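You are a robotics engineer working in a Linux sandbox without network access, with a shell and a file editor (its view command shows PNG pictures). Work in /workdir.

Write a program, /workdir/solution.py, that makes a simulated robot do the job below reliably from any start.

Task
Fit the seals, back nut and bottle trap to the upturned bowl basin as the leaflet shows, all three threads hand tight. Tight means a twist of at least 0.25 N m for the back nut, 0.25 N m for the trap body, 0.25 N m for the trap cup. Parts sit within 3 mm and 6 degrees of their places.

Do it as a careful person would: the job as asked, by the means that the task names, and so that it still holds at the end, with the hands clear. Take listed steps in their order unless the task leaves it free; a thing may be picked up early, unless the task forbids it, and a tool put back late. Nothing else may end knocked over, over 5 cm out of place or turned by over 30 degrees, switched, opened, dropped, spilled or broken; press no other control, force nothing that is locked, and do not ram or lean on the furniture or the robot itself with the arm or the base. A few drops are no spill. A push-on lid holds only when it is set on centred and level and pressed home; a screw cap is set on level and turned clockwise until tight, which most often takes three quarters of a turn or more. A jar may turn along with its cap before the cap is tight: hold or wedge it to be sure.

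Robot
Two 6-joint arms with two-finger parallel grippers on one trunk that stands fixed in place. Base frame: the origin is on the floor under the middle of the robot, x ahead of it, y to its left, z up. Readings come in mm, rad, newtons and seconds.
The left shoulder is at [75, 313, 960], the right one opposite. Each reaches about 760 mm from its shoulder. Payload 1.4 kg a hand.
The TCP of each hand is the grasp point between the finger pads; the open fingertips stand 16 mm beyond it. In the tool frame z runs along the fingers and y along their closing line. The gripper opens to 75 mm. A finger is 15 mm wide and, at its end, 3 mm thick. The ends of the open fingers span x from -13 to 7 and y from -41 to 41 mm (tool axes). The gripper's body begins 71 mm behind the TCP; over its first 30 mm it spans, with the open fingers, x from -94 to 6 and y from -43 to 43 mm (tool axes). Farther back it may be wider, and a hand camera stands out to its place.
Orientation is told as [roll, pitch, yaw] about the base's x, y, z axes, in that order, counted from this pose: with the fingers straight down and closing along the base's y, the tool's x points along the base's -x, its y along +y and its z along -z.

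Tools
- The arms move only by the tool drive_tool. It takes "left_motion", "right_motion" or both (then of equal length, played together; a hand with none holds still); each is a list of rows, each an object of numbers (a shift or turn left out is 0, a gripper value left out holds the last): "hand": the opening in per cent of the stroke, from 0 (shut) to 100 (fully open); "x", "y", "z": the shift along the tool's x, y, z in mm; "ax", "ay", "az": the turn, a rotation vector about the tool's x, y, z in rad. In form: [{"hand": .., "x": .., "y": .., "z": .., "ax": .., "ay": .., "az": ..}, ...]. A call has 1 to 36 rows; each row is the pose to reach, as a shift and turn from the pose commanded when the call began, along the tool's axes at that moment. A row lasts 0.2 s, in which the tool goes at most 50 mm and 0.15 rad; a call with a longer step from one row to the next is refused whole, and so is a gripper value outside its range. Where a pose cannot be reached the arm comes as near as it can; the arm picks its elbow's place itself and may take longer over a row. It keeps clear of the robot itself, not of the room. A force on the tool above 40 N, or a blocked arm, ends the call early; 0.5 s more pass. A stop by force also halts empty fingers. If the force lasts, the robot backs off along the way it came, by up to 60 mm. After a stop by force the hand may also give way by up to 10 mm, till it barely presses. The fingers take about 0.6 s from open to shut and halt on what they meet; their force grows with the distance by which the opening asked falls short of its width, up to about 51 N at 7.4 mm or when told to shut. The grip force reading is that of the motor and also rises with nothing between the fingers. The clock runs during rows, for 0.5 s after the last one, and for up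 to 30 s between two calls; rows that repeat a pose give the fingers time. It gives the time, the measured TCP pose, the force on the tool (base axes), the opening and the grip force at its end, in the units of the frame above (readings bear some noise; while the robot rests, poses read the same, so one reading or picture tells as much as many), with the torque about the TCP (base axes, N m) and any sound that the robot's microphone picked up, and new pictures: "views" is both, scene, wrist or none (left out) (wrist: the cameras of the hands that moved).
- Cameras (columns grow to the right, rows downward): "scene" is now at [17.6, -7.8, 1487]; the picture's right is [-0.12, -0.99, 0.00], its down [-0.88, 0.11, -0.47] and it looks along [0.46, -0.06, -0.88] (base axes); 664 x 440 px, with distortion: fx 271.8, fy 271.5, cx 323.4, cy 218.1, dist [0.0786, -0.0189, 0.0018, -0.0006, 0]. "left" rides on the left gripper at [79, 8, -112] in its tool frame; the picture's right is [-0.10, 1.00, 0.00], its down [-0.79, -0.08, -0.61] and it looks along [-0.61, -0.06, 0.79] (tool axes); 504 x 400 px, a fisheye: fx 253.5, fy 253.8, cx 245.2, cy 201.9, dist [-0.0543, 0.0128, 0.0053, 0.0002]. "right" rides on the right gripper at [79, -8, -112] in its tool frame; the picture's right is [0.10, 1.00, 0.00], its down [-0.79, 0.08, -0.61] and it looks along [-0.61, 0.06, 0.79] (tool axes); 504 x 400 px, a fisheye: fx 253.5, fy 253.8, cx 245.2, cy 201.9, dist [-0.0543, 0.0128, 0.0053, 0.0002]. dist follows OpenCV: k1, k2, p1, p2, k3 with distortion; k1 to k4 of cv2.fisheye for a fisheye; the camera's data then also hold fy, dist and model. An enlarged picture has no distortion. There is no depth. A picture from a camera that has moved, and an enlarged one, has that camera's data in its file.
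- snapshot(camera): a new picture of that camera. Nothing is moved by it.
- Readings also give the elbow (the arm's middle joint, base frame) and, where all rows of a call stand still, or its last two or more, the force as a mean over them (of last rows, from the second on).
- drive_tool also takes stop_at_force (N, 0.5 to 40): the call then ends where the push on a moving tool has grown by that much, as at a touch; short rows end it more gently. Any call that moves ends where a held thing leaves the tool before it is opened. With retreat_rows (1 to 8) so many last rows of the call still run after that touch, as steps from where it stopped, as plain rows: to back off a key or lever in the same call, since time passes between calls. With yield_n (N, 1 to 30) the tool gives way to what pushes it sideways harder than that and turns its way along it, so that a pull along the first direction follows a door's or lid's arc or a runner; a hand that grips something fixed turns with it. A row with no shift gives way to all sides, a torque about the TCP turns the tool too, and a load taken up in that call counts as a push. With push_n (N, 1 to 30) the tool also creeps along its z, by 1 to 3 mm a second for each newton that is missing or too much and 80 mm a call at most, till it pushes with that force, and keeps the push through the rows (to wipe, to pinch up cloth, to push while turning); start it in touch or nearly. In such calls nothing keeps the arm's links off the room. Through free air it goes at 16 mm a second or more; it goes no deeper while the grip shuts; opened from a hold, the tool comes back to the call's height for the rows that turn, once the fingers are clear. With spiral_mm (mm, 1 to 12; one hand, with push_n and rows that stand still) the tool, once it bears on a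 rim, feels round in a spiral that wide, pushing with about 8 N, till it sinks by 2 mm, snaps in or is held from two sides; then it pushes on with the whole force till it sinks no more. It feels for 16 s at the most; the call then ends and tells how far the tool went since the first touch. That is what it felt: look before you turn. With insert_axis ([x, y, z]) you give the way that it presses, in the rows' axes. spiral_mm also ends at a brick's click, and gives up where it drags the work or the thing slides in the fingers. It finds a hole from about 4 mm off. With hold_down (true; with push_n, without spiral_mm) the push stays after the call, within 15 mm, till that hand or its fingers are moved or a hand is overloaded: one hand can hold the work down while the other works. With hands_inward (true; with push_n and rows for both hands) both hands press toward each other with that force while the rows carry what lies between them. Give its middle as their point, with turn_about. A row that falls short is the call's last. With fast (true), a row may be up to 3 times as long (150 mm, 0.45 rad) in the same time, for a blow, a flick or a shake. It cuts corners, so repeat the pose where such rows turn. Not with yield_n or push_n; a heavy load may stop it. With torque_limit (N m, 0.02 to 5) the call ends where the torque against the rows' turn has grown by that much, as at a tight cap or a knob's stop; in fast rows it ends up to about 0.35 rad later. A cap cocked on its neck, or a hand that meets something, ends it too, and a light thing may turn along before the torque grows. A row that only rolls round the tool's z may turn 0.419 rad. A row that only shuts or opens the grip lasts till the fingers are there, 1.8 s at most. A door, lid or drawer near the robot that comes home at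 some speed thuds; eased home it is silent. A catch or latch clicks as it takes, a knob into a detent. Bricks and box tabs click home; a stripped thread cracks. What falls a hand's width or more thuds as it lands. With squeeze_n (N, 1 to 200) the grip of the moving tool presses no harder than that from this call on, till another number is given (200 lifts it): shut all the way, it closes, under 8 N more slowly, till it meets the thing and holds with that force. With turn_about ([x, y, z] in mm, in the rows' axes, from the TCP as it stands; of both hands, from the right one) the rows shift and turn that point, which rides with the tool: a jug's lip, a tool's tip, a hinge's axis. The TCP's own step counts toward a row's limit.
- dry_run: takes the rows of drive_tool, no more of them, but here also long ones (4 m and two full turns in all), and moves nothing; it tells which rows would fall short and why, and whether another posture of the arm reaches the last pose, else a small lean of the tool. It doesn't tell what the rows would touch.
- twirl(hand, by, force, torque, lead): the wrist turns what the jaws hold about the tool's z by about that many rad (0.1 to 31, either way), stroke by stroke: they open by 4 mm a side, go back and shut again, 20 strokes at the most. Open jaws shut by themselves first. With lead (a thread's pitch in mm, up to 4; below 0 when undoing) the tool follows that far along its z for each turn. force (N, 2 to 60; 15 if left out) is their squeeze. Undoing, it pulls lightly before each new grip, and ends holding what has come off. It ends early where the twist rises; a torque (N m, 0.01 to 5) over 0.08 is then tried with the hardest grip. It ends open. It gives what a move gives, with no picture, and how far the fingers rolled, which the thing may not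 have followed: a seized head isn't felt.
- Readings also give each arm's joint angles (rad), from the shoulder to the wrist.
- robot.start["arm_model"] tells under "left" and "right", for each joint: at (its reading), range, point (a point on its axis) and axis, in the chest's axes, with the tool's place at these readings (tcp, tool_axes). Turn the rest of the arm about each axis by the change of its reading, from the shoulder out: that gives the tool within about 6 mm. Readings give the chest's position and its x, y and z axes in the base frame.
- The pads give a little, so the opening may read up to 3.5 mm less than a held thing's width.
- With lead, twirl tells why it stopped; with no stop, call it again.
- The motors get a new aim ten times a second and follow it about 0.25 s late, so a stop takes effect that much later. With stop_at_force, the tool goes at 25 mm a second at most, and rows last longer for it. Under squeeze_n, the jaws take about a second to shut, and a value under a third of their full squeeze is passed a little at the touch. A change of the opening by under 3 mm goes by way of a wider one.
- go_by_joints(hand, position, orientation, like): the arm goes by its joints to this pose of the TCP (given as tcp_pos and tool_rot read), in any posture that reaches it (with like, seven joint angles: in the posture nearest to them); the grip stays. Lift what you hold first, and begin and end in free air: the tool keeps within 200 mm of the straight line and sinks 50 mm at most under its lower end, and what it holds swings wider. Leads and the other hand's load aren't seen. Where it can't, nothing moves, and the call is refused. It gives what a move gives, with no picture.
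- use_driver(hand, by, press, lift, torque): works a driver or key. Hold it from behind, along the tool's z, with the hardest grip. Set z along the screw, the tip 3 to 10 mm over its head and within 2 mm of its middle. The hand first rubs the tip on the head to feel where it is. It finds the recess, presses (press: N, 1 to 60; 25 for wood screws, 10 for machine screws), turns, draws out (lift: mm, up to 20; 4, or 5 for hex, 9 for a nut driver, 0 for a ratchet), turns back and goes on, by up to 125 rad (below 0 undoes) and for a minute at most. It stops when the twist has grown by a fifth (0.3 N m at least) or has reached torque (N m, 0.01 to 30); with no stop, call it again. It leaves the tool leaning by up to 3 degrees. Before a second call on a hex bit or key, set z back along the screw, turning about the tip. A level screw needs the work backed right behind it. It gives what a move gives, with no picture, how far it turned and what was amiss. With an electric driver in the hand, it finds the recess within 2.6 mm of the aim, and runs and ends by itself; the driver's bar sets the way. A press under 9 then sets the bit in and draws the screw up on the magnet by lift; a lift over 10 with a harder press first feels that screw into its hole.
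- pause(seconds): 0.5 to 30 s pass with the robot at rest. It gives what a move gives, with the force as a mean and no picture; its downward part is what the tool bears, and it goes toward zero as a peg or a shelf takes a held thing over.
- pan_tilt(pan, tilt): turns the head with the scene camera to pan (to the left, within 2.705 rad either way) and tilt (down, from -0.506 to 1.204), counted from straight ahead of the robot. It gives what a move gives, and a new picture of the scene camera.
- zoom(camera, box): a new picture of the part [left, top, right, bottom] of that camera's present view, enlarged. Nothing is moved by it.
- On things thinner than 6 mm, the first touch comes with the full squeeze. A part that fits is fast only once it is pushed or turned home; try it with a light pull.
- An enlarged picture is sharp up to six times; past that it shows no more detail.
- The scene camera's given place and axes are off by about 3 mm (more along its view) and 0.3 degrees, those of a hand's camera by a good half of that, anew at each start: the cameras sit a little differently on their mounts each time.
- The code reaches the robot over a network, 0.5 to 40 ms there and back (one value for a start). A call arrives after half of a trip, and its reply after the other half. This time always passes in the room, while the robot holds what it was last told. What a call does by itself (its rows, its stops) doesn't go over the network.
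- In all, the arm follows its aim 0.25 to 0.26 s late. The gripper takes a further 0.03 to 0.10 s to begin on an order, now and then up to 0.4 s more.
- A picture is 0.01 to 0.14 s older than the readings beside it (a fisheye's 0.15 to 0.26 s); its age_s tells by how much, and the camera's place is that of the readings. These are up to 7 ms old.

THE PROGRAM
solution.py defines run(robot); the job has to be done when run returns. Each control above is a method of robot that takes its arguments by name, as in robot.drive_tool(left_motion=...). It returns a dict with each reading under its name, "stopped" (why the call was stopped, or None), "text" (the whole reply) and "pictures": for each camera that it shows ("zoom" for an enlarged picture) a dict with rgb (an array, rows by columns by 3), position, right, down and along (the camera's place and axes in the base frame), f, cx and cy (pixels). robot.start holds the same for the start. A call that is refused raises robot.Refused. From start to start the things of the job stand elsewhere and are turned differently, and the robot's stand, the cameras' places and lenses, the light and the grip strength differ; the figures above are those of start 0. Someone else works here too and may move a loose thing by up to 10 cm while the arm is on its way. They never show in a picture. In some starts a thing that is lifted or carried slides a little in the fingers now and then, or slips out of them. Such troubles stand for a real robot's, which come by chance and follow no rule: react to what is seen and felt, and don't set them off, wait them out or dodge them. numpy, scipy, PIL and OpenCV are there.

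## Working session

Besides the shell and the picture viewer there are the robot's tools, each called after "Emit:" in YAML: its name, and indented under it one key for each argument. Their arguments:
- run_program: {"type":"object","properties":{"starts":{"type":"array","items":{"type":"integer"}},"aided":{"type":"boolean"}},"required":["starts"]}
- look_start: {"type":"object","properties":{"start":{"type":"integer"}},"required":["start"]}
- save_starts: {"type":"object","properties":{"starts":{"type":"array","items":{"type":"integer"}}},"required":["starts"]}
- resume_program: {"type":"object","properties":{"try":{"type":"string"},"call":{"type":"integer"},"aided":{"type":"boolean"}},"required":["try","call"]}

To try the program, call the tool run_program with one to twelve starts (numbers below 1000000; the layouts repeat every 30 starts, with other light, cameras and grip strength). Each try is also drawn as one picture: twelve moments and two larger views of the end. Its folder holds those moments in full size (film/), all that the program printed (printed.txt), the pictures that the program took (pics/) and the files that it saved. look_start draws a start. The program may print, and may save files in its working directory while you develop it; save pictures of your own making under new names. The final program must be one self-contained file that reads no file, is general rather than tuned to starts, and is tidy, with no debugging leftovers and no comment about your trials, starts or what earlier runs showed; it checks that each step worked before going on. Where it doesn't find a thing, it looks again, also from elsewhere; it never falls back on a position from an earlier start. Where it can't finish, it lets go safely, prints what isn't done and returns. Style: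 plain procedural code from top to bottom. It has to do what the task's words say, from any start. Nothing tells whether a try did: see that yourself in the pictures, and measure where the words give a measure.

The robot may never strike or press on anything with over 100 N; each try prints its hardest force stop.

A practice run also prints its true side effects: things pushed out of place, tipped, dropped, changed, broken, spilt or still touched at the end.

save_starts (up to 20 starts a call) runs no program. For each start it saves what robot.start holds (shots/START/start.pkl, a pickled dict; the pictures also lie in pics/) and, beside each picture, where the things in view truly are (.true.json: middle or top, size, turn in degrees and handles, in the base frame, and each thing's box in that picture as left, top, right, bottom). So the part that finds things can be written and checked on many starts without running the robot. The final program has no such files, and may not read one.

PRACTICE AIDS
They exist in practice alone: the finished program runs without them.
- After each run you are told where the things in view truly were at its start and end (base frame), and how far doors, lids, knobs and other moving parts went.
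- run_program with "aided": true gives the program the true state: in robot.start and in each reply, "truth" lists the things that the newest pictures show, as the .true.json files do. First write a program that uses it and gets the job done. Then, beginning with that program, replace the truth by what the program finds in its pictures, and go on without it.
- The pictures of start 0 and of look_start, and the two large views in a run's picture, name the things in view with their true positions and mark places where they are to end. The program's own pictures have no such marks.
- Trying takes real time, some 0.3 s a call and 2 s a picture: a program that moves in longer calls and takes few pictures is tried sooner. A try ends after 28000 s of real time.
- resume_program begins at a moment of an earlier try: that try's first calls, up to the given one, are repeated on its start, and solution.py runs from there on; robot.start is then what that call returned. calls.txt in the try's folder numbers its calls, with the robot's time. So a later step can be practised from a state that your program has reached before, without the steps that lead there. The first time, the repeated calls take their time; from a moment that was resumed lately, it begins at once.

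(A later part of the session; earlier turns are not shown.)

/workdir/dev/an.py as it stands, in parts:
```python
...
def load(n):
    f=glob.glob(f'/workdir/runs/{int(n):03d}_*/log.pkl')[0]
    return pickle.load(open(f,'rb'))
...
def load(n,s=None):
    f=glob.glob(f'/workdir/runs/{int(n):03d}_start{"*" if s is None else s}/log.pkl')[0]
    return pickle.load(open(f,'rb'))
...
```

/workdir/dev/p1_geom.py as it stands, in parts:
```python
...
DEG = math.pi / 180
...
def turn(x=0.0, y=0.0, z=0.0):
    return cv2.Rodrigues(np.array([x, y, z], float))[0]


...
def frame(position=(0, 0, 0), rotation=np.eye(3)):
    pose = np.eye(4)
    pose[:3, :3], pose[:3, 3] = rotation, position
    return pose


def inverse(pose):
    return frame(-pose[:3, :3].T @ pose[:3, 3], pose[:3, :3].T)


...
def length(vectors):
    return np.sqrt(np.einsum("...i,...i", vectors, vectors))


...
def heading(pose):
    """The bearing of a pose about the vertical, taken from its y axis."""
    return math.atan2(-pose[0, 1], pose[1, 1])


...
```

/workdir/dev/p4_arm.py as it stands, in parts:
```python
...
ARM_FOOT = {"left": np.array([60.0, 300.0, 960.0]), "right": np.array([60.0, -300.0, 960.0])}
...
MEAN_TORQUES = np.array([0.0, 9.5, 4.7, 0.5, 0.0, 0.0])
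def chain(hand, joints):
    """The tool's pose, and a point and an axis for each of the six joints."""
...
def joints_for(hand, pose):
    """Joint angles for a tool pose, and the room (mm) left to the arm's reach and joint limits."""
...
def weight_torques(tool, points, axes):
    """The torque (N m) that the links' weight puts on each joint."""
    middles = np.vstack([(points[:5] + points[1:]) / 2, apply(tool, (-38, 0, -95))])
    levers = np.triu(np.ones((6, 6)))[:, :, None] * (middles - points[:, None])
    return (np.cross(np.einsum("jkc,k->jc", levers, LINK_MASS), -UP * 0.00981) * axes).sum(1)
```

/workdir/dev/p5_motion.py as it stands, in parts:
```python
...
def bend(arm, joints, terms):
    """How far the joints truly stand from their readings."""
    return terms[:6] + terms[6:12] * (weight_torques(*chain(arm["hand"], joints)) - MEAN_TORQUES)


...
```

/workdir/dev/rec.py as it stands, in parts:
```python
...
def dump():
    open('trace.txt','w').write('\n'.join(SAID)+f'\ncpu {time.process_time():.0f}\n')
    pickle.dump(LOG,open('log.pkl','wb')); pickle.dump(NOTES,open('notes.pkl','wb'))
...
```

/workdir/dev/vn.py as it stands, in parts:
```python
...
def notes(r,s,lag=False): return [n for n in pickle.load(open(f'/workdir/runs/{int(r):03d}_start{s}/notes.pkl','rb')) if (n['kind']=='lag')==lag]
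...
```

```bash
cd /workdir/runs && grep -n "FAR\|far\|FAILED\|STOP" 028_start*/trace.txt | cut -c1-200; cd ../dev; cat > /tmp/x.py <<'E'
import pickle,numpy as np,sys
np.set_printoptions(suppress=True,linewidth=250,precision=2)
L=pickle.load(open('/workdir/runs/028_start220/log.pkl','rb'))
for i in range(77,88):
    n,k,r,_=L[i]
    if n in('drive_tool','go_by_joints'):
        m=k.get('right_motion') or k.get('left_motion')
        print(i,n,len(m) if m else '', np.degrees(r['right_joint angles']), r['right_tcp_pos'], r['right_force'], r['stopped'])
        print('    ', r['text'][:400].replace('\n',' | '))
E
python3 /tmp/x.py
```

```text
028_start213/trace.txt:358:980s c454 n148 ## FAILED fit trap cup it isn't where it lay
028_start214/trace.txt:9:55s c20 n3   FAR [-3.33 4.82 -16.74] [0.04 3.10 -3.67 3.32 -0.22 0.04]
028_start214/trace.txt:17:80s c32 n7   FAR [1.34 6.56 -24.00] [0.58 3.01 -1.72 1.34 0.28 0.35]
028_start214/trace.txt:20:86s c36 n9   far [-4.94 4.13 -11.69]
028_start214/trace.txt:24:97s c45 n12 ## FAILED fit thick seal it has swung too far in the fingers
028_start214/trace.txt:26:105s c47 n12   FAR [12.88 -13.71 -41.84] [1.42 5.39 -0.72 -7.88 3.30 -1.06]
028_start214/trace.txt:87:297s c141 n39   FAR [-0.72 3.18 -24.67] [0.11 2.55 -0.54 0.33 -0.34 -0.23]
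028_start214/trace.txt:120:368s c186 n53 STOP stopped in row 8 (left hand): the held thing left the tool; the commanded pose is now the measured one []
028_start214/trace.txt:121:369s c187 n53 ## FAILED fit back nut stopped in row 8 (left hand): the held thing left the tool; the commanded pose is now the measured one
028_start214/trace.txt:129:414s c207 n57   far [3.49 -1.05 8.45]
028_start214/trace.txt:136:429s c211 n62   FAR [-4.91 9.26 -25.04] [0.25 3.52 -3.16 3.65 -0.45 -0.05]
028_start214/trace.txt:137:432s c213 n62   FAR [-7.92 8.86 -19.10] [0.15 -0.64 4.09 -0.02 -0.09 -0.14]
028_start214/trace.txt:138:433s c214 n62 ## FAILED fit back nut the arm is held up
028_start214/trace.txt:140:439s c216 n62   FAR [-11.90 4.36 -45.14] [0.49 3.97 0.30 -0.50 4.87 -0.02]
028_start214/trace.txt:146:463s c228 n62   far [-7.90 -6.18 -0.57]
028_start214/trace.txt:212:690s c318 n85 STOP stopped in row 5 (right hand): the torque grew by the amount asked; the commanded pose is now the measured one []
028_start214/trace.txt:250:775s c361 n90   FAR [-3.28 0.41 -21.36] [-0.18 1.35 1.36 -1.01 -0.12 -0.10]
028_start219/trace.txt:77:225s c110 n36 STOP stopped in row 12 (left hand): the held thing left the tool; the commanded pose is now the measured one []
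028_start219/trace.txt:78:226s c111 n36 ## FAILED fit back nut stopped in row 12 (left hand): the held thing left the tool; the commanded pose is now the measured one
028_start220/trace.txt:63:186s c83 n23   FAR [-13.79 -4.27 9.52] [-0.04 0.27 -3.05 5.21 -0.11 0.02]
028_start220/trace.txt:64:189s c85 n23   FAR [-22.76 -6.45 -12.89] [0.00 1.99 -1.62 6.24 -0.17 0.00]
028_start220/trace.txt:65:190s c86 n23 ## FAILED fit slip washer the arm is held up
028_start220/trace.txt:75:243s c105 n27   FAR [-11.63 -2.73 14.18] [-0.03 1.38 -6.33 6.55 -0.36 0.02]
028_start220/trace.txt:76:246s c107 n27   FAR [-12.74 -3.48 11.22] [0.00 0.80 -4.51 5.76 -0.13 0.03]
028_start220/trace.txt:77:247s c108 n27 ## FAILED fit slip washer the arm is held up
028_start220/trace.txt:87:302s c126 n31   FAR [-22.11 -6.48 -11.66] [-0.03 1.96 -1.80 6.21 -0.17 0.07]
028_start220/trace.txt:88:304s c128 n31   FAR [-15.40 -4.71 13.58] [0.00 0.07 -3.63 6.02 0.00 0.00]
028_start220/trace.txt:89:305s c129 n31 ## FAILED fit slip washer the arm is held up
028_start220/trace.txt:99:359s c147 n35   FAR [-16.92 -5.21 -5.91] [-0.07 2.38 -3.81 6.10 -0.19 0.10]
028_start220/trace.txt:100:362s c149 n35   FAR [-17.03 -4.67 1.30] [0.00 1.58 -3.86 6.26 -0.19 -0.10]
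028_start220/trace.txt:101:363s c150 n35 ## FAILED fit slip washer the arm is held up
028_start220/trace.txt:111:417s c169 n39   FAR [-22.09 -6.67 -4.16] [-0.03 1.67 -2.96 6.97 -0.16 -0.14]
028_start220/trace.txt:112:420s c171 n39   FAR [-15.47 -4.75 -5.74] [0.00 0.70 -0.39 3.92 0.00 0.00]
028_start220/trace.txt:113:421s c172 n39 ## FAILED fit slip washer the arm is held up
028_start226/trace.txt:78:226s c125 n35 ## FAILED fit back nut it isn't where it lay
028_start226/trace.txt:82:239s c136 n37 ## FAILED fit back nut neither arm can bring it to the basin
028_start226/trace.txt:85:257s c146 n39 ## FAILED fit back nut neither arm can bring it to the basin
028_start226/trace.txt:88:276s c154 n41 ## FAILED fit back nut neither arm can bring it to the basin
028_start226/trace.txt:91:292s c163 n43 ## FAILED fit back nut neither arm can bring it to the basin
028_start239/trace.txt:4:47s c14 n1   far [7.37 2.25 4.98]
028_start239/trace.txt:379:1084s c495 n154   far [3.44 2.17 14.17]
77 drive_tool 4 [-46.93   7.91   0.    90.18  82.28  89.73 -16.79] [231.3, -500.5, 1006.1] [-0.6, -0.6, 0.4] None
     t: 166.5 | left_tcp_pos: [231.6, 506.3, 1003.5] | left_tool_rot: [-0.012, -0.119, 0.51] | left_force: [-1.4, -1.0, -1.0] | left_ft_torque: [0.01, -0.02, 0.04] | left_gripper_width: 74.5 | left_finger_force: 0.0 | left_joint angles: [-0.853, 0.047, 0.0, 1.669, 1.318, 1.518, -0.342] | left_elbow: [82.6, 323.9, 1223.1] | right_tcp_pos: [231.3, -500.5, 1006.1] | right_tool_rot: [0.007, 0.007, -0.526] | right_force: [-0.6, 
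78 drive_tool 26 [17.7  51.62  0.   44.18 68.98 88.58 -2.18] [532.9, -146.7, 915.4] [-6.6, -1.7, -2.3] None
     t: 172.4 | left_tcp_pos: [231.8, 506.5, 1003.7] | left_tool_rot: [-0.012, -0.119, 0.51] | left_force: [-1.0, -1.1, 0.0] | left_ft_torque: [0.05, -0.05, 0.05] | left_gripper_width: 74.5 | left_finger_force: 0.0 | left_joint angles: [-0.853, 0.047, 0.0, 1.669, 1.318, 1.518, -0.342] | left_elbow: [82.6, 323.9, 1223.1] | right_tcp_pos: [532.9, -146.7, 915.4] | right_tool_rot: [0.014, -0.265, 0.349] | right_force: [-6.6, -1
81 drive_tool 18 [16.62 63.71  0.   22.   86.69 99.58 47.1 ] [537.0, -153.7, 910.2] [3.6, 1.1, 0.6] None
     t: 179.5 | left_tcp_pos: [231.9, 506.7, 1003.8] | left_tool_rot: [-0.012, -0.12, 0.51] | left_force: [-1.8, -0.2, -1.1] | left_ft_torque: [0.03, 0.01, 0.06] | left_gripper_width: 74.5 | left_finger_force: 0.1 | left_joint angles: [-0.853, 0.049, 0.0, 1.667, 1.318, 1.518, -0.342] | left_elbow: [82.5, 324.5, 1224.5] | right_tcp_pos: [537.0, -153.7, 910.2] | right_tool_rot: [-0.016, -0.213, -0.541] | right_force: [3.6, 1.
83 drive_tool 25 [ 16.27  66.     0.    19.02  86.17  76.89 -50.82] [548.1, -153.0, 903.2] [3.5, 1.6, -0.5] None
     t: 186.1 | left_tcp_pos: [232.0, 506.8, 1003.9] | left_tool_rot: [-0.012, -0.12, 0.51] | left_force: [-1.0, -1.4, -0.2] | left_ft_torque: [0.01, -0.02, 0.03] | left_gripper_width: 74.5 | left_finger_force: 0.1 | left_joint angles: [-0.853, 0.049, 0.0, 1.667, 1.318, 1.518, -0.342] | left_elbow: [82.5, 324.5, 1224.5] | right_tcp_pos: [548.1, -153.0, 903.2] | right_tool_rot: [0.025, -0.274, 1.185] | right_force: [3.5, 1.6
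84 go_by_joints  [ 16.27  65.78   0.    20.23  85.77  77.01 -50.82] [546.6, -153.6, 899.8] [3.8, 1.2, 1.3] None
     t: 186.9 | left_tcp_pos: [232.0, 506.8, 1003.9] | left_tool_rot: [-0.012, -0.12, 0.51] | left_force: [-0.1, -1.1, -0.1] | left_ft_torque: [0.06, -0.01, 0.05] | left_gripper_width: 74.5 | left_finger_force: 0.1 | left_joint angles: [-0.853, 0.049, 0.0, 1.667, 1.318, 1.518, -0.342] | left_elbow: [82.5, 324.5, 1224.5] | right_tcp_pos: [546.6, -153.6, 899.8] | right_tool_rot: [0.032, -0.265, 1.181] | right_force: [3.8, 1.2
85 drive_tool 7 [ 16.27  64.29   0.    17.59  85.2   77.01 -50.82] [557.0, -150.5, 924.9] [-3.9, -1.5, 1.0] None
     t: 188.8 | left_tcp_pos: [232.0, 506.8, 1003.9] | left_tool_rot: [-0.012, -0.12, 0.51] | left_force: [-0.4, -1.1, 0.0] | left_ft_torque: [-0.04, 0.0, 0.04] | left_gripper_width: 74.5 | left_finger_force: 0.1 | left_joint angles: [-0.853, 0.049, 0.0, 1.667, 1.318, 1.518, -0.342] | left_elbow: [82.5, 324.5, 1224.5] | right_tcp_pos: [557.0, -150.5, 924.9] | right_tool_rot: [-0.035, -0.318, 1.201] | right_force: [-3.9, -1.
86 go_by_joints  [ 16.27  64.23   0.    17.42  85.2   77.01 -50.82] [557.5, -150.3, 926.2] [-3.7, 0.4, 0.0] None
     t: 189.6 | left_tcp_pos: [232.0, 506.8, 1003.9] | left_tool_rot: [-0.012, -0.12, 0.51] | left_force: [-0.1, -0.7, -1.0] | left_ft_torque: [0.04, 0.01, 0.01] | left_gripper_width: 74.5 | left_finger_force: 0.1 | left_joint angles: [-0.853, 0.049, 0.0, 1.667, 1.318, 1.518, -0.342] | left_elbow: [82.5, 324.5, 1224.5] | right_tcp_pos: [557.5, -150.3, 926.2] | right_tool_rot: [-0.039, -0.319, 1.202] | right_force: [-3.7, 0.
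87 go_by_joints  [ 16.27  64.23   0.    16.79  85.6   77.01 -50.82] [557.8, -150.3, 929.5] [-2.2, -1.1, -0.6] None
     t: 190.3 | left_tcp_pos: [232.1, 506.6, 1003.9] | left_tool_rot: [-0.012, -0.118, 0.51] | left_force: [-2.1, -2.7, -3.4] | left_ft_torque: [0.07, 0.03, 0.01] | left_gripper_width: 74.5 | left_finger_force: 0.0 | left_joint angles: [-0.853, 0.049, 0.0, 1.667, 1.318, 1.518, -0.342] | left_elbow: [82.5, 324.5, 1224.5] | right_tcp_pos: [557.8, -150.3, 929.5] | right_tool_rot: [-0.044, -0.323, 1.204] | right_force: [-2.2, -
```

```bash
cd /workdir/runs && head -32 028_start214/trace.txt | cut -c1-200; sed -n 82,90p 028_start214/trace.txt | cut -c1-200;  sed -n 118,150p 028_start214/trace.txt | cut -c1-200; cat > /tmp/x.py <<'E'
import pickle,numpy as np,sys
np.set_printoptions(suppress=True,linewidth=250,precision=1)
L=pickle.load(open('/workdir/runs/%s/log.pkl'%sys.argv[1],'rb'))
h=sys.argv[2]
for i in range(int(sys.argv[3]),int(sys.argv[4])):
    n,k,r,_=L[i]
    if n in('drive_tool','go_by_joints'):
        m=k.get('right_motion') or k.get('left_motion')
        print(i,n,len(m) if m else '', r['t'], np.degrees(np.delete(r[h+'_joint angles'],2)), r[h+'_tcp_pos'], r[h+'_force'], r['stopped'], [l for l in r['text'].split('\n') if ':' not in l[:22] or 'note' in l])
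E
python3 /tmp/x.py 028_start214 left 14 50
```

```text
11s c14 n1 survey -0.10 [532.05 -100.49 718.15] [('thick s', array([609.00, 222.00, 718.00]), 0.91), ('slip wa', array([387.00, 255.00, 733.00]), 0.7), ('back nu', array([628.00, 125.00, 718.00]), 0.9
11s c14 n1 # thick seal 0.59 left [40.00 -10.00 -40.00]
11s c14 n1   travel left [525.08 -94.65 907.06] 1 59.00
42s c16 n1   fingers [1.55 0.49 0.15] 0.96
42s c17 n2   stack [2.09 22.77 -12.06] [3.75 4.20 -0.05] 0.88
42s c17 n2   travel left [528.94 -91.95 907.06] 1 66.46
50s c19 n3   stack [-1.88 -3.48 4.83] [-0.30 0.94 -0.04] 0.85
50s c19 n3   travel left [525.78 -99.38 908.41] 1 56.29
55s c20 n3   FAR [-3.33 4.82 -16.74] [0.04 3.10 -3.67 3.32 -0.22 0.04]
58s c23 n4   stack [-1.23 0.01 -0.05] [0.60 0.95 -0.01] 0.89
58s c23 n4   travel left [603.11 223.07 773.81] 3 36.95
64s c25 n5   part thick seal [7.49 -0.88 -2.80] [0.34 0.18 -0.00] 0.80 T[613.0, 222.0] z0 yaw76 tilt0
67s c27 n6   part thick seal [0.00 -0.32 -0.75] [0.02 0.13 0.00] 0.86 T[613.0, 222.0] z0 yaw76 tilt0
71s c29 n6   grip 55.40 58.90
73s c31 n7   held [-0.78 0.02 -0.21] [-0.09 -0.29 0.07] 0.87 55.40
73s c31 n7   travel left [527.56 -96.57 871.50] 7 26.34
80s c32 n7   FAR [1.34 6.56 -24.00] [0.58 3.01 -1.72 1.34 0.28 0.35]
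82s c35 n8   stack [4.29 -4.33 0.80] [0.39 0.72 -0.01] 0.87
82s c35 n9   held [-0.10 -0.07 0.23] [0.04 -0.04 -0.03] 0.83 55.40
86s c36 n9   far [-4.94 4.13 -11.69]
97s c45 n10   stack [1.93 0.86 6.44] [0.17 -0.28 -0.06] 0.23
97s c45 n11   stack [9.42 -8.74 4.91] [-0.62 -0.70 -0.01] 0.83
97s c45 n12   held [-0.09 -0.00 0.23] [0.05 -0.84 -0.04] 0.71 55.40
97s c45 n12 ## FAILED fit thick seal it has swung too far in the fingers
100s c46 n12   travel left [373.98 -173.89 753.82] 6 -4.64
105s c47 n12   FAR [12.88 -13.71 -41.84] [1.42 5.39 -0.72 -7.88 3.30 -1.06]
110s c50 n12     sink 0.00 20.06 9.60
112s c51 n12     sink 0.00 9.60 8.29
114s c52 n12     sink 1.00 8.29 5.06
116s c53 n12     sink 0.00 5.06 4.83
118s c54 n12     sink 1.00 4.83 4.57
121s c57 n12   set down [380.00 -175.00 718.15] [384.56 -183.62 723.23] T[392.0, -186.0] z0 yaw75 tilt0
276s c131 n37   part slip washer [14.07 5.46 2.43] [0.17 -0.99 -0.00] 0.90 T[390.0, 255.0] z15 yaw-53 tilt0
279s c133 n38   part slip washer [0.89 0.14 -0.14] [-0.02 -0.10 -0.00] 0.94 T[390.0, 255.0] z15 yaw-53 tilt0
285s c137 n38   grip 55.70 59.00
288s c139 n39   held [0.33 -0.09 0.19] [0.01 0.03 -0.01] 0.97 55.70
288s c139 n39   travel left [527.59 -96.86 868.20] 7 42.99
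297s c141 n39   FAR [-0.72 3.18 -24.67] [0.11 2.55 -0.54 0.33 -0.34 -0.23]
300s c144 n40   stack [0.58 2.19 1.36] [-0.11 0.18 -0.52] 0.77
300s c144 n41   held [-0.12 -0.03 0.28] [0.01 -0.02 -0.01] 0.96 55.70
314s c154 n42   stack [-1.24 -2.35 -1.28] [0.02 -0.07 -0.30] 0.69
361s c183 n53   part back nut [1.35 1.86 -0.17] [0.21 -0.08 0.33] 0.91 T[632.0, 125.0] z0 yaw-50 tilt0
366s c185 n53   grip 50.10 58.90
368s c186 n53 STOP stopped in row 8 (left hand): the held thing left the tool; the commanded pose is now the measured one []
369s c187 n53 ## FAILED fit back nut stopped in row 8 (left hand): the held thing left the tool; the commanded pose is now the measured one
372s c190 n53   travel left [230.43 500.25 1006.00] 3 26.85
381s c200 n55 survey 0.10 [532.25 -101.06 718.50] [('back nu', array([624.00, 124.00, 718.00]), 0.92), ('stepped', array([432.00, 195.00, 733.00]), 0.75), ('trap bo', array([483.00, -362.00, 718.00]),
381s c200 n55 # back nut 0.68 left [40.00 340.98 -40.00]
381s c200 n55   travel left [619.13 125.87 776.75] 3 35.98
405s c202 n56   part back nut [3.50 2.41 -3.11] [0.18 0.34 -0.42] 0.90 T[628.0, 125.0] z0 yaw-49 tilt0
408s c204 n57   part back nut [0.31 -0.98 -0.11] [0.07 -0.07 -0.04] 0.92 T[628.0, 125.0] z0 yaw-49 tilt0
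412s c206 n57   grip 49.70 59.80
414s c207 n57   far [3.49 -1.05 8.45]
414s c208 n58   held [-0.07 -0.06 -0.80] [-0.20 0.06 -0.26] 0.87 49.70
414s c208 n58   travel left [527.42 -96.89 875.13] 7 14.61
420s c210 n59   stack [7.65 -3.05 -8.81] [-0.16 0.87 0.04] 0.21
420s c210 n60   stack [-7.53 10.46 -25.18] [5.88 6.70 -0.00] 0.27
420s c210 n61   stack [-12.51 15.01 -23.87] [2.60 3.33 -0.06] 0.83
420s c210 n62   held [-0.01 -0.08 0.11] [-0.01 0.01 -0.08] 0.82 49.70
429s c211 n62   FAR [-4.91 9.26 -25.04] [0.25 3.52 -3.16 3.65 -0.45 -0.05]
432s c213 n62   FAR [-7.92 8.86 -19.10] [0.15 -0.64 4.09 -0.02 -0.09 -0.14]
433s c214 n62 ## FAILED fit back nut the arm is held up
434s c215 n62   travel left [373.66 -173.74 757.21] 6 -6.21
439s c216 n62   FAR [-11.90 4.36 -45.14] [0.49 3.97 0.30 -0.50 4.87 -0.02]
444s c219 n62     sink 0.00 18.31 8.01
446s c220 n62     sink 0.00 8.01 8.25
448s c221 n62     sink 1.00 8.25 9.07
451s c224 n62   set down [380.00 -175.00 718.50] [383.73 -182.17 727.19] T[391.0, -182.0] z0 yaw-38 tilt0
453s c226 n62   travel left [230.43 500.25 1006.00] 6 27.72
463s c228 n62   far [-7.90 -6.18 -0.57]
465s c237 n64 survey -0.25 [532.01 -99.95 717.56] [('back nu', array([388.00, -183.00, 718.00]), 0.87), ('stepped', array([432.00, 196.00, 733.00]), 0.73), ('trap bo', array([482.00, -361.00, 718.00])
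465s c237 n64 # back nut 0.87 right [27.50 51.87 20.00]
465s c237 n64   travel right [386.12 -185.49 776.48] 3 32.94
491s c239 n65   part back nut [-3.35 -0.66 0.91] [-0.32 0.39 0.02] 0.91 T[391.0, -182.0] z0 yaw-38 tilt0
15 drive_tool 35 42.5 [40.7 42.  79.1  4.1 90.6  0.5] [522.2, -95.4, 906.6] [-5.4, 4.4, -0.9] None ["left joints allow a turn about the tool's z of: [2.094, -2.094]"]
18 drive_tool 15 49.7 [ 32.5  52.5  58.5  24.4  61.5 -23.6] [541.5, -82.0, 897.6] [-4.6, 2.9, -2.1] None ["left joints allow a turn about the tool's z of: [1.571, -2.443]"]
20 drive_tool 19 55.1 [ 43.6  69.2  17.1  56.5 113.1  25.4] [540.2, -91.5, 919.4] [-2.1, 2.7, 0.8] None ["left joints allow a turn about the tool's z of: [0.0, -1.571]"]
21 go_by_joints  55.9 [ 43.6  68.3  17.6  55.9 113.   25.4] [541.2, -92.3, 926.0] [-2.6, 3.4, 0.5] None []
22 drive_tool 8 58.0 [ 43.7  71.4  16.   58.  113.3  25.4] [536.2, -87.5, 900.2] [2.2, -0.9, -0.8] None ["left joints allow a turn about the tool's z of: [0.0, -1.571]"]
24 drive_tool 24 64.3 [ 7.1 53.4 80.7 11.9 87.6 -2.6] [602.6, 227.1, 766.1] [-2.7, 1.1, -0.1] None ["left joints allow a turn about the tool's z of: [1.92, -2.094]"]
26 drive_tool 8 67.0 [ 7.2 58.1 77.6 10.  88.2 -2.5] [612.8, 227.6, 743.0] [-4.6, -0.4, 2.4] None ["left joints allow a turn about the tool's z of: [1.92, -2.094]"]
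28 drive_tool 8 69.4 [ 7.4 59.9 78.1  7.7 87.8 -2.5] [611.1, 223.6, 727.4] [0.8, 0.6, 1.1] None ["left joints allow a turn about the tool's z of: [1.92, -2.094]"]
29 drive_tool 4 71.0 [ 7.4 60.  78.   7.7 87.7 -2.5] [611.2, 223.3, 727.3] [-1.5, 0.2, 1.0] None ["left joints allow a turn about the tool's z of: [1.92, -2.094]"]
30 drive_tool 8 73.1 [ 7.4 56.4 77.5 11.6 87.7 -2.5] [612.4, 223.1, 756.2] [2.1, -0.3, -2.1] None ["left joints allow a turn about the tool's z of: [1.92, -2.094]"]
32 drive_tool 25 79.5 [39.2 64.8 30.8 47.2 88.6 -1. ] [537.3, -93.7, 890.2] [-2.0, 0.8, 1.6] None ["left joints allow a turn about the tool's z of: [2.094, -2.094]"]
33 go_by_joints  80.2 [39.2 65.5 29.3 48.  88.5 -1. ] [538.1, -94.2, 890.6] [0.6, -0.7, 1.3] None []
34 drive_tool 8 82.4 [38.4 68.9 25.5 50.7 88.  -1.4] [540.6, -86.7, 873.8] [2.7, -1.9, 1.7] None ["left joints allow a turn about the tool's z of: [2.094, -2.094]"]
36 drive_tool 10 86.2 [38.4 73.9 18.7 51.4 88.  -1.6] [548.4, -93.0, 861.8] [-4.7, 4.0, 0.2] None ["left joints allow a turn about the tool's z of: [1.92, -2.094]"]
37 drive_tool 4 87.6 [38.4 77.9 17.4 51.7 88.3 -1.7] [544.8, -89.2, 826.8] [5.6, -5.4, -4.9] None ["left joints allow a turn about the tool's z of: [1.92, -2.094]"]
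38 drive_tool 4 88.9 [38.4 73.5 21.5 49.4 88.2 -1.6] [548.7, -92.1, 852.8] [2.3, -1.7, -1.3] None ["left joints allow a turn about the tool's z of: [1.92, -2.094]"]
39 drive_tool 4 90.4 [38.4 73.4 21.7 48.7 88.4 -1.6] [550.5, -92.8, 852.8] [-0.7, -0.1, 0.2] None ["left joints allow a turn about the tool's z of: [1.92, -2.094]"]
40 drive_tool 4 91.7 [38.4 74.  19.2 51.4 88.  -1.6] [547.1, -91.9, 857.5] [-5.2, 3.6, 0.3] None ["left joints allow a turn about the tool's z of: [1.92, -2.094]"]
41 drive_tool 4 93.0 [38.4 75.1 18.5 51.9 88.2 -1.7] [546.1, -90.2, 850.0] [3.1, -2.6, 1.3] None ["left joints allow a turn about the tool's z of: [1.92, -2.094]"]
42 drive_tool 4 94.4 [38.4 73.9 17.8 52.5 88.5 -1.6] [547.8, -91.2, 865.3] [-0.1, 0.7, 0.0] None ["left joints allow a turn about the tool's z of: [1.92, -0.524]"]
43 drive_tool 4 95.7 [38.4 75.9 16.9 52.9 88.  -1.6] [545.2, -90.3, 848.4] [0.9, -0.7, -0.4] None ["left joints allow a turn about the tool's z of: [1.92, -2.094]"]
44 drive_tool 3 96.9 [38.5 74.4 18.7 52.6 88.4 -1.6] [544.5, -88.9, 853.8] [3.0, -3.7, -0.4] None ["left joints allow a turn about the tool's z of: [1.92, -2.094]"]
46 go_by_joints  99.7 [38.4 73.2 21.3 51.3 88.4 -1.6] [543.7, -88.0, 852.8] [2.6, -2.1, 1.4] None []
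47 drive_tool 22 105.0 [ 60.9  63.7  52.1  45.5 121.   40.8] [378.3, -147.7, 794.3] [-11.4, 14.8, 16.5] None ["left joints allow a turn about the tool's z of: [2.793, -1.222]"]
48 go_by_joints  105.8 [ 60.8  64.3  52.9  45.2 120.9  40.5] [377.1, -143.0, 785.2] [-2.5, 4.5, -1.5] None []
49 drive_tool 9 108.2 [ 59.3  69.1  50.9  37.9 117.6  41.7] [393.4, -160.9, 753.1] [-1.1, 1.9, 0.0] None ["left joints allow a turn about the tool's z of: [2.793, -1.222]"]
```

```bash
cd /workdir/dev && cat > /tmp/y.py <<'E'
import pickle,numpy as np,sys
exec(''.join(open(f'/workdir/dev/{f}').read() for f in ['p1_geom.py','p2_shapes.py','p3_vision.py','p4_arm.py','p5_motion.py','p6_survey.py','p7_plan.py']))
np.set_printoptions(suppress=True,linewidth=250,precision=1)
N=pickle.load(open('/workdir/runs/%s/notes.pkl'%sys.argv[1],'rb'))
for i in range(int(sys.argv[2]),int(sys.argv[3])):
    n=N[i]
    if 'terms' not in n: continue
    arm={'hand':n['hand']}
    b=bend(arm,n['read'],n['terms'])
    tool=n['tool']
    print(i,n['kind'],n['hand'],'read',np.degrees(n['read']),'bend',np.degrees(b),'foot',n['terms'][12:],'tool',tool[:3,3],'tilt %.1f'%np.degrees(math.acos(-tool[2,2])),'hd %.0f'%np.degrees(heading(tool)),'room nominal %.1f'%joints_for(n['hand'],tool)[1], 'motor %.1f'%joints_for(n['hand'],chain(n['hand'],n['read'])[0])[1])
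E
python3 /tmp/y.py 028_start214 2 13; python3 /tmp/y.py 028_start220 21 28; cat k3.py
```

```text
2 stack left read [-40.7  42.   79.1   4.1  89.4  -0.5] bend [0. 0. 0. 0. 0. 0.] foot [0. 0. 0.] tool [522.8 -94.6 906.2] tilt 54.7 hd -40 room nominal 81.7 motor 81.7
3 stack left read [-32.5  52.5  58.5  24.4 118.5  23.6] bend [-1.  -1.8  1.7 -4.8  0.4 -0.7] foot [-12.2   6.7  -7.5] tool [529.3 -91.9 909.4] tilt 55.3 hd -70 room nominal 57.3 motor 38.8
4 stack left read [-43.7  71.4  16.   58.   66.7 -25.4] bend [-1.2 -0.8  1.1 -5.1 -0.5 -0.8] foot [-17.    8.4  -7.2] tool [ 524.5 -100.6  905.1] tilt 45.1 hd -10 room nominal 19.2 motor 0.1
5 part left read [-7.1 53.4 80.7 11.9 92.4  2.6] bend [-1.3 -0.7  0.3 -5.1 -1.3 -1.4] foot [-19.1  10.1  -9.1] tool [601.6 223.9 771.7] tilt 39.5 hd -10 room nominal 107.2 motor 85.5
6 part left read [-7.2 58.1 77.6 10.  91.8  2.5] bend [-1.2 -0.7  0.3 -5.2 -1.2 -1.3] foot [-19.9   9.3  -8.6] tool [611.6 224.  749.3] tilt 39.9 hd -10 room nominal 99.7 motor 78.0
7 held left read [-7.4 56.4 77.5 11.6 92.3  2.5] bend [-1.  -0.7  0.3 -5.3 -1.  -1.2] foot [-20.6   8.6  -8. ] tool [611.6 222.4 763.8] tilt 40.3 hd -10 room nominal 100.5 motor 77.8
8 stack left read [-38.4  68.9  25.5  50.7  92.    1.4] bend [-1.  -0.5  0.5 -5.3 -1.  -1.2] foot [-20.6   8.6  -8. ] tool [528. -98. 878.] tilt 40.1 hd -40 room nominal 25.6 motor 2.7
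9 held left read [-38.4  68.9  25.5  50.7  92.    1.4] bend [-1.  -0.5  0.5 -5.3 -1.  -1.2] foot [-20.6   8.6  -8. ] tool [528. -98. 878.] tilt 40.1 hd -40 room nominal 25.6 motor 2.7
10 stack left read [-38.5  74.4  18.7  52.6  91.6   1.6] bend [-1.1  0.  -0.5 -5.  -1.3 -1.5] foot [-23.4  10.6  -8.4] tool [530.8 -99.  858. ] tilt 39.8 hd -40 room nominal 26.4 motor 0.5
11 stack left read [-38.5  74.4  18.7  52.6  91.6   1.6] bend [-1.1  0.  -0.5 -5.  -1.3 -1.5] foot [-23.4  10.6  -8.4] tool [530.8 -99.  858. ] tilt 39.8 hd -40 room nominal 26.4 motor 0.5
12 held left read [-38.5  74.4  18.7  52.6  91.6   1.6] bend [-1.1  0.  -0.5 -5.  -1.3 -1.5] foot [-23.4  10.6  -8.4] tool [530.8 -99.  858. ] tilt 39.8 hd -40 room nominal 26.4 motor 0.5
21 fitted left read [-44.8  53.5  57.8  14.   89.5  -2.5] bend [ 0.3  2.8 -1.2  6.  -2.8 -0.3] foot [12.7 -5.3  5. ] tool [ 529.6 -145.3  875.2] tilt 47.1 hd -40 room nominal 22.2 motor 37.7
22 stack right read [17.7 51.6 44.2 69.  88.6 -2.2] bend [0. 0. 0. 0. 0. 0.] foot [0. 0. 0.] tool [ 533.3 -147.   915.4] tilt 15.3 hd 20 room nominal 18.1 motor 18.1
23 stack right read [16.6 63.7 22.  86.7 99.6 47.1] bend [ 0.7 -1.  -0.  -1.9  1.5 -0.7] foot [-8.6 -0.4 -5.4] tool [ 535.6 -148.3  913.2] tilt 15.1 hd -30 room nominal 11.0 motor 1.3
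26 stack right read [17.9 51.5 44.7 69.2 89.5 -2.4] bend [0. 0. 0. 0. 0. 0.] foot [0. 0. 0.] tool [ 531.  -149.2  913.9] tilt 14.6 hd 20 room nominal 18.7 motor 18.7
27 stack right read [16.6 64.2 21.8 87.2 99.9 46.9] bend [ 0.7 -1.  -0.  -1.9  1.3 -0.5] foot [-8.4 -0.4 -5.4] tool [ 534.5 -149.8  909.5] tilt 14.8 hd -30 room nominal 10.8 motor 0.8
from lib import *
import json
def truth(s):
    d={}
    for c in ['scene','left','right']:
        for t in json.load(open(f'../shots/{s}/pics/000_{c}.true.json'))['things']: d[t['name']]=t
    return d
B={1:(535,-150),2:(535,-200),9:(535,-200),13:(635,0),19:(535,-150),27:(535,-50)}
def tworld(s):
    T=truth(s); b=T['bowl basin']['centre'][:2] if 'bowl basin' in T else B[s]
    world={'basin':frame([*b,725]),'fitted':{},'loose':{},'fixtures':np.array([(43.0, y, 120.0, 900.0) for y in np.arange(-360, 361, 45)]),'view':None}
    for n in ORDER: world['loose'][n]=frame([*T[n]['centre'][:2],T[n]['foot_top_z'][0]],turn(z=T[n]['yaw']*DEG))
    world['ribs']=T['slip washer']['yaw']*DEG; al=turn(z=world['ribs'])[:2,:2].T
    world['board']=np.array([(*(world['loose']['stepped washer'][:2,3]+[u,v]@al),20.,734) for u in np.linspace(-102,102,9) for v in (-25,25)])
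    return world
import lib; lib.bare_share=lambda v,p,r: float(p[0]>350)
if __name__=='__main__':
  for s in map(int,sys.argv[1:]):
    w=tworld(s); o=f'{s:2d} {int(w["basin"][0,3])},{int(w["basin"][1,3]):4d}'; t=time.time(); busy=None
    for n in ORDER:
        F=ways_to_fit(w,n); p=plan_move(w,n,F,busy); o+=' |'
        if p[0]<min(0.2,*[max(x.values())[0]-.08 for x in (F,ways_to_take(w,n,TABLE_POSTURES))]):
            try:
                r=plan_relay(w,n,F); o+=f'R{r[0][0]}{r[1]/DEG:.0f}:{ways_to_take(w,n,[r[:2]])[r[:2]][0]:.1f}>'; w['loose'][n]=frame(r[3],turn(z=r[4]+30*DEG)); p=plan_move(w,n,F,r[0])
            except RuntimeError: o+='FAIL'
        o+=f'{(p[1] or "-")[0]}{p[2]/DEG:.0f} {p[0]:.1f}'; busy=p[1]
        del w['loose'][n]; w['fitted'][n]=frame(UP*FITS[n][1])
        if n in THREADED:
            p=plan_strokes(w,n,busy); o+=f' [{p[0][0]}{p[1]/DEG:.0f},{(p[2]-p[3])/DEG:.0f}]'; busy=p[0]; w['fitted'][n][2,3]-=6.9
    print(o,round(time.time()-t),flush=True)
```

```bash
cd /workdir/dev && cat > m1.py <<'E'
import pickle,numpy as np,sys,glob,os
exec(''.join(open(f'/workdir/dev/{f}').read() for f in ['p1_geom.py','p2_shapes.py','p3_vision.py','p4_arm.py','p5_motion.py','p6_survey.py','p7_plan.py']))
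OUT={}
for d in sorted(glob.glob('/workdir/runs/02[78]_*')+glob.glob('/workdir/runs/019_*')):
    try: N=pickle.load(open(d+'/notes.pkl','rb'))
    except Exception as e: print(d,e); continue
    basin=None; loose={}
    obs={'left':[],'right':[]}
    for n in N:
        if n['kind']=='basin' and n['q']>0.45: basin=n['seen'][:3,3].copy()
        if n['kind']=='view': loose={k:v[1][:3,3].copy() for k,v in n['found'].items()}
        if n['kind'] in('stack','part') and n['q']>0.6 and 'F' in n:
            local=inverse(n['tool']@n['mount'])@n['seen']
            anchor=basin if n['kind']=='stack' else loose.get(n['name'])
            if anchor is None: continue
            if n['kind']=='part' and length(n['guess'][:3,3]-anchor)>25: continue
            obs[n['hand']].append(dict(kind=n['kind'],read=n['read'],local=local,F=n['F'],anchor=anchor,mount=n['mount'],name=n.get('name')))
    for h in obs:
        if obs[h]: OUT[os.path.basename(d),h]=obs[h]
pickle.dump(OUT,open('/tmp/obs.pkl','wb'))
print(len(OUT),sum(map(len,OUT.values())))
E
python3 m1.py; nproc
```

```text
62 1789
2
```

```bash
cd /workdir/dev && cat > m2.py <<'E'
import pickle,numpy as np,sys,glob,os
exec(''.join(open(f'/workdir/dev/{f}').read() for f in ['p1_geom.py','p2_shapes.py','p3_vision.py','p4_arm.py','p5_motion.py','p6_survey.py','p7_plan.py']))
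np.set_printoptions(suppress=True,linewidth=250,precision=2)
OBS=pickle.load(open('/tmp/obs.pkl','rb'))
# full linear model: 6 zeros, 6 sags, 3 foot, 3 tool rot, 3 tool shift, 3 links (upper, fore, wrist), 3 foot rot, 6 gain
NT=33
def tool_of(hand,read,t):
    global UPPER_ARM,FOREARM,WRIST
    j=read+t[:6]+t[6:12]*(weight_torques(*chain(hand,read))-MEAN_TORQUES)+t[27:33]*(read-np.array([0,1,1,.5,1.57,0]))
    keep=UPPER_ARM,FOREARM,WRIST
    UPPER_ARM,FOREARM,WRIST=UPPER_ARM+t[21],FOREARM+[t[22],0,0],WRIST+t[23]
    tool=chain(hand,j)[0]
    UPPER_ARM,FOREARM,WRIST=keep
    return frame(t[12:15])@frame(ARM_FOOT[hand],turn(*t[24:27]))@frame(-ARM_FOOT[hand])@tool@frame(t[18:21],turn(*t[15:18]))
def err(hand,o,t):
    p=tool_of(hand,o['read'],t)@o['mount']@o['local']
    return np.r_[p[:3,3]-o['anchor'],-p[1,2],p[0,2]]
SETS={}
for (run,hand),obs in OBS.items():
    rows=[]; last=None
    for o in obs:
        if last is not None and abs(o['read']-last).max()<8*DEG: continue
        last=o['read']
        e0=err(hand,o,np.zeros(NT))
        J=np.array([err(hand,o,1e-4*r)-e0 for r in np.eye(NT)]).T/1e-4
        blur=np.linalg.inv(o['F']+np.diag([0.01,0.01,0.01,30,30,30]))[:5,:5]
        rows.append((o['kind'],e0,J,blur))
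    SETS[run,hand]=rows
pickle.dump(SETS,open('/tmp/sets.pkl','wb'))
print(sum(map(len,SETS.values())))
for k,rows in SETS.items(): print(k,len(rows),rows[0][1][:3],np.degrees(rows[0][1][3:]))
E
python3 m2.py
```

```text
875
('019_start181', 'left') 9 [-1.86 -9.79 11.02] [-2.   -0.18]
('019_start181', 'right') 32 [ 4.67 -4.67  2.8 ] [-2.11 -1.3 ]
('019_start185', 'left') 13 [ 5.58  7.13 -4.11] [1.89 2.38]
('019_start185', 'right') 14 [-1.39 -2.53 -0.68] [0.73 3.24]
('019_start188', 'left') 3 [-2.65 -3.17 -1.2 ] [-1.07  1.56]
('019_start193', 'left') 7 [-0.53 -7.47  7.94] [-0.96 -1.37]
('019_start194', 'left') 7 [ -0.34 -26.71  18.42] [-4.13 -2.19]
('019_start194', 'right') 33 [  3.75 -13.2   -4.27] [-2.35 -0.07]
('019_start199', 'left') 11 [-3.73 -3.69  7.59] [-1.8  2.6]
('019_start199', 'right') 30 [-6.86 -3.94  4.63] [-0.13  3.51]
('019_start201', 'left') 12 [-0.78 -8.22  4.13] [-0.85  0.49]
('019_start201', 'right') 20 [2.64 4.7  6.89] [ 1.6  -0.81]
('019_start204', 'left') 12 [16.69 -7.42 17.69] [ 0.27 -3.9 ]
('019_start204', 'right') 22 [11.62  9.29 20.84] [ 0.6  -3.83]
('019_start206', 'left') 11 [  3.   -14.74  19.34] [-3.14 -1.52]
('019_start206', 'right') 24 [-3.51  0.56  0.49] [0.5  2.54]
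('019_start207', 'left') 15 [ 2.34 -7.66 13.45] [-1.67 -0.86]
('019_start207', 'right') 18 [-11.31  -6.15  -1.73] [0.27 4.26]
('019_start209', 'left') 7 [  5.02 -13.96  17.81] [-1.84 -2.65]
('019_start209', 'right') 3 [-0.28 15.09 22.27] [ 0.92 -3.6 ]
('027_start181', 'left') 11 [ -2.33 -10.39  10.65] [-2.09 -0.08]
('027_start181', 'right') 5 [ 5.75 -3.94  3.6 ] [-2.13 -1.43]
('027_start190', 'left') 9 [  6.09 -33.07  36.56] [-6.39 -4.94]
('027_start190', 'right') 5 [-9.85 -1.61 -8.78] [0.93 3.35]
('027_start193', 'left') 13 [-0.9  -9.09  8.75] [-1.04 -1.42]
('027_start194', 'left') 9 [ -1.74 -27.4   18.36] [-4.09 -2.1 ]
('027_start194', 'right') 8 [  4.1  -11.82  -3.71] [-2.31 -0.08]
('027_start199', 'left') 9 [-3.43 -4.64  8.66] [-1.88  2.53]
('027_start199', 'right') 5 [-6.81 -3.86  4.49] [-0.18  3.51]
('027_start204', 'left') 13 [16.22 -8.11 17.58] [ 0.18 -3.92]
('027_start206', 'left') 9 [  3.25 -13.6   19.07] [-3.03 -1.52]
('027_start206', 'right') 5 [-4.    2.77  0.61] [0.46 2.54]
('027_start209', 'left') 15 [  4.57 -13.74  16.95] [-1.77 -2.58]
('027_start211', 'left') 11 [ 0.63 -6.65  9.01] [-2.1 -0.3]
('027_start211', 'right') 5 [9.02 1.05 1.87] [-2.01 -1.81]
('027_start218', 'left') 11 [-0.59 -0.28  1.85] [-1.24  1.53]
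('027_start218', 'right') 5 [-0.79  7.39  0.04] [2.47 1.24]
('027_start223', 'left') 13 [ 4.74 -6.84  9.84] [-0.77 -1.46]
('027_start227', 'left') 13 [ 7.62 -7.84 14.84] [-2.13 -1.38]
('028_start213', 'left') 11 [1.96 0.73 7.89] [-0.46 -0.26]
('028_start213', 'right') 13 [-2.86  7.44  1.94] [1.66 1.48]
('028_start214', 'left') 14 [  1.53  21.78 -11.98] [3.73 4.16]
('028_start214', 'right') 31 [ 6.1  11.69 11.32] [ 2.68 -0.66]
('028_start216', 'left') 5 [ 2.73 -5.7   3.78] [-1.07 -1.05]
('028_start216', 'right') 33 [ 9.54 -3.22 -1.43] [-1.87 -2.19]
('028_start217', 'left') 18 [-12.75 -19.7    9.78] [-3.66  1.32]
('028_start217', 'right') 21 [-2.82 -8.21  0.68] [-1.29 -0.44]
('028_start219', 'left') 5 [ -6.18   8.55 -11.46] [0.66 4.2 ]
('028_start219', 'right') 36 [13.01  6.69 21.75] [ 1.04 -4.84]
('028_start220', 'left') 7 [  1.29 -33.73  35.68] [-6.66 -3.99]
('028_start220', 'right') 10 [-9.93 -1.2  -2.96] [0.53 3.53]
('028_start221', 'left') 7 [ 6.89 -2.84  6.18] [-0.07 -1.1 ]
('028_start221', 'right') 34 [15.04 -6.01 17.69] [-3.08 -4.8 ]
('028_start222', 'left') 8 [ 1.73 10.36 -0.73] [2.57 1.25]
('028_start222', 'right') 19 [ 5.63  7.66 15.89] [ 0.95 -2.23]
('028_start225', 'left') 14 [ 2.23 -3.1   3.44] [-1.07  0.54]
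('028_start225', 'right') 27 [1.35 2.7  1.27] [1.   1.14]
('028_start226', 'left') 12 [  7.4  -10.88   8.98] [-0.46 -1.36]
('028_start235', 'left') 4 [-0.23 -6.08  9.3 ] [-0.65 -1.39]
('028_start235', 'right') 37 [ 6.   13.44 19.05] [ 2.85 -4.56]
('028_start239', 'left') 16 [  2.41 -16.5   11.81] [-1.78 -2.6 ]
('028_start239', 'right') 16 [ 0.9   2.49 20.1 ] [-1.93 -5.45]
```

```bash
cd /workdir/dev && cat > m3.py <<'E'
import pickle,numpy as np,sys,math
from scipy.optimize import minimize
np.set_printoptions(suppress=True,linewidth=250,precision=2)
DEG=math.pi/180
SETS=pickle.load(open('/tmp/sets.pkl','rb'))
NT=33
U=np.r_[[DEG]*12,1,1,1,DEG,DEG,DEG,1,1,1,1,1,1,DEG,DEG,DEG,[0.01]*6]
A=np.r_[1.0,1.5,1.8,2.0,1.4,1.8,0,0.15,0.5,1.0,0.7,0,5,5,6,np.zeros(18)]
def run(sd,noise,mean=np.zeros(NT),rep=False):
    nll=0; S={'stack':[],'part':[]}
    for k,rows in SETS.items():
        t=mean*U; P=np.diag((sd*U)**2)
        for i,(kind,e0,J,blur) in enumerate(rows):
            m=e0+J@t
            R=blur+np.diag(np.r_[[noise[0]]*3 if kind=='stack' else [noise[1],noise[1],noise[2]],noise[3]*DEG,noise[3]*DEG]**2)
            C=J@P@J.T+R; Ci=np.linalg.inv(C); q=m@Ci@m
            nll+=0.5*np.linalg.slogdet(C)[1]+ 6.5*math.log(1+q/8)
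            if i>0: S[kind].append(np.r_[np.linalg.norm(m[:3]),np.linalg.norm(m[3:])/DEG,i])
            K=P@J.T@Ci; t=t-K@m; P=P-K@J@P
    if rep:
        for kind in S:
            s=np.array(S[kind])
            for lab,sel in(('early',s[:,2]<5),('late',s[:,2]>=5)): print('  ',kind,lab,'pos 50/90/max',np.percentile(s[sel,0],[50,90,100]),'ang',np.percentile(s[sel,1],[50,90,100]))
    return nll
print('now',run(A,[1.1,8,2.5,.3],rep=True))
def opt(idx,init,name):
    x0=np.log(np.r_[init[idx],1.1,4,2.5,.3])
    def f(x):
        sd=np.zeros(NT); sd[idx]=np.exp(x[:-4]); return run(sd,np.exp(x[-4:]))
    r=minimize(f,x0,method='L-BFGS-B',options=dict(maxiter=14,eps=1e-3))
    sd=np.zeros(NT); sd[idx]=np.exp(r.x[:-4])
    print(name,r.fun,sd,np.exp(r.x[-4:])); run(sd,np.exp(r.x[-4:]),rep=True); sys.stdout.flush()
B=A.copy(); B[15:]=np.r_[1.5,1.5,1.5,2,2,2,2,2,2,.3,.3,.3,[1]*6]
base=[0,1,2,3,4,5,7,8,9,10,12,13,14]
opt(base,B,'A')
opt(base+[15,16,17],B,'tool rot')
opt(base+list(range(15,33)),B,'all')
E
time python3 m3.py
```

```text
   stack early pos 50/90/max [ 2.22  4.58 21.04] ang [0.28 0.99 3.25]
   stack late pos 50/90/max [ 1.56  2.7  31.4 ] ang [0.17 0.35 4.34]
   part early pos 50/90/max [ 4.84 10.87 18.33] ang [0.37 0.79 1.47]
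   part late pos 50/90/max [ 4.09  7.59 16.98] ang [0.47 0.86 1.15]
now -4692.90541809761
A -5988.626170587259 [ 0.39  0.23  0.29  2.52  1.26  2.15  0.    0.04  0.08  0.37  0.63  0.   11.78  3.27  5.37  0.    0.    0.    0.    0.    0.    0.    0.    0.    0.    0.    0.    0.    0.    0.    0.    0.    0.  ] [0.83 1.32 2.23 0.01]
   stack early pos 50/90/max [ 2.02  3.95 20.76] ang [0.24 0.8  2.86]
   stack late pos 50/90/max [ 1.48  2.6  31.05] ang [0.14 0.33 4.18]
   part early pos 50/90/max [ 3.59  7.24 12.76] ang [0.39 0.76 1.28]
   part late pos 50/90/max [3.24 5.36 8.21] ang [0.46 0.78 1.04]
tool rot -6005.723455902122 [ 0.38  0.19  0.23  2.5   1.24  2.05  0.    0.04  0.08  0.41  0.5   0.   11.54  3.17  5.21  0.1   0.14  0.41  0.    0.    0.    0.    0.    0.    0.    0.    0.    0.    0.    0.    0.    0.    0.  ] [0.83 1.3  2.19 0.  ]
   stack early pos 50/90/max [ 2.03  3.98 20.79] ang [0.23 0.8  2.84]
   stack late pos 50/90/max [ 1.46  2.61 30.99] ang [0.14 0.33 4.17]
   part early pos 50/90/max [ 3.56  7.19 12.94] ang [0.38 0.78 1.22]
   part late pos 50/90/max [3.14 5.3  7.9 ] ang [0.45 0.77 1.03]
all -6270.59882040446 [ 0.24  0.72  0.18  2.82  1.23  2.16  0.    0.03  0.03  0.32  0.36  0.   12.65  3.54  5.95  0.07  0.04  0.39  0.31  0.21  0.57  0.48  0.73  0.79  0.2   0.74  0.36  0.17  0.15  0.08  0.22  0.18  0.14] [0.81 1.19 0.84 0.  ]
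   stack early pos 50/90/max [ 2.12  4.18 20.45] ang [0.23 0.75 2.84]
   stack late pos 50/90/max [ 1.45  2.59 31.46] ang [0.13 0.33 4.22]
   part early pos 50/90/max [3.56 6.66 9.4 ] ang [0.36 0.57 1.17]
   part late pos 50/90/max [2.28 3.73 8.16] ang [0.29 0.62 1.2 ]
real	3m37.256s
user	3m40.784s
sys	0m0.124s
```

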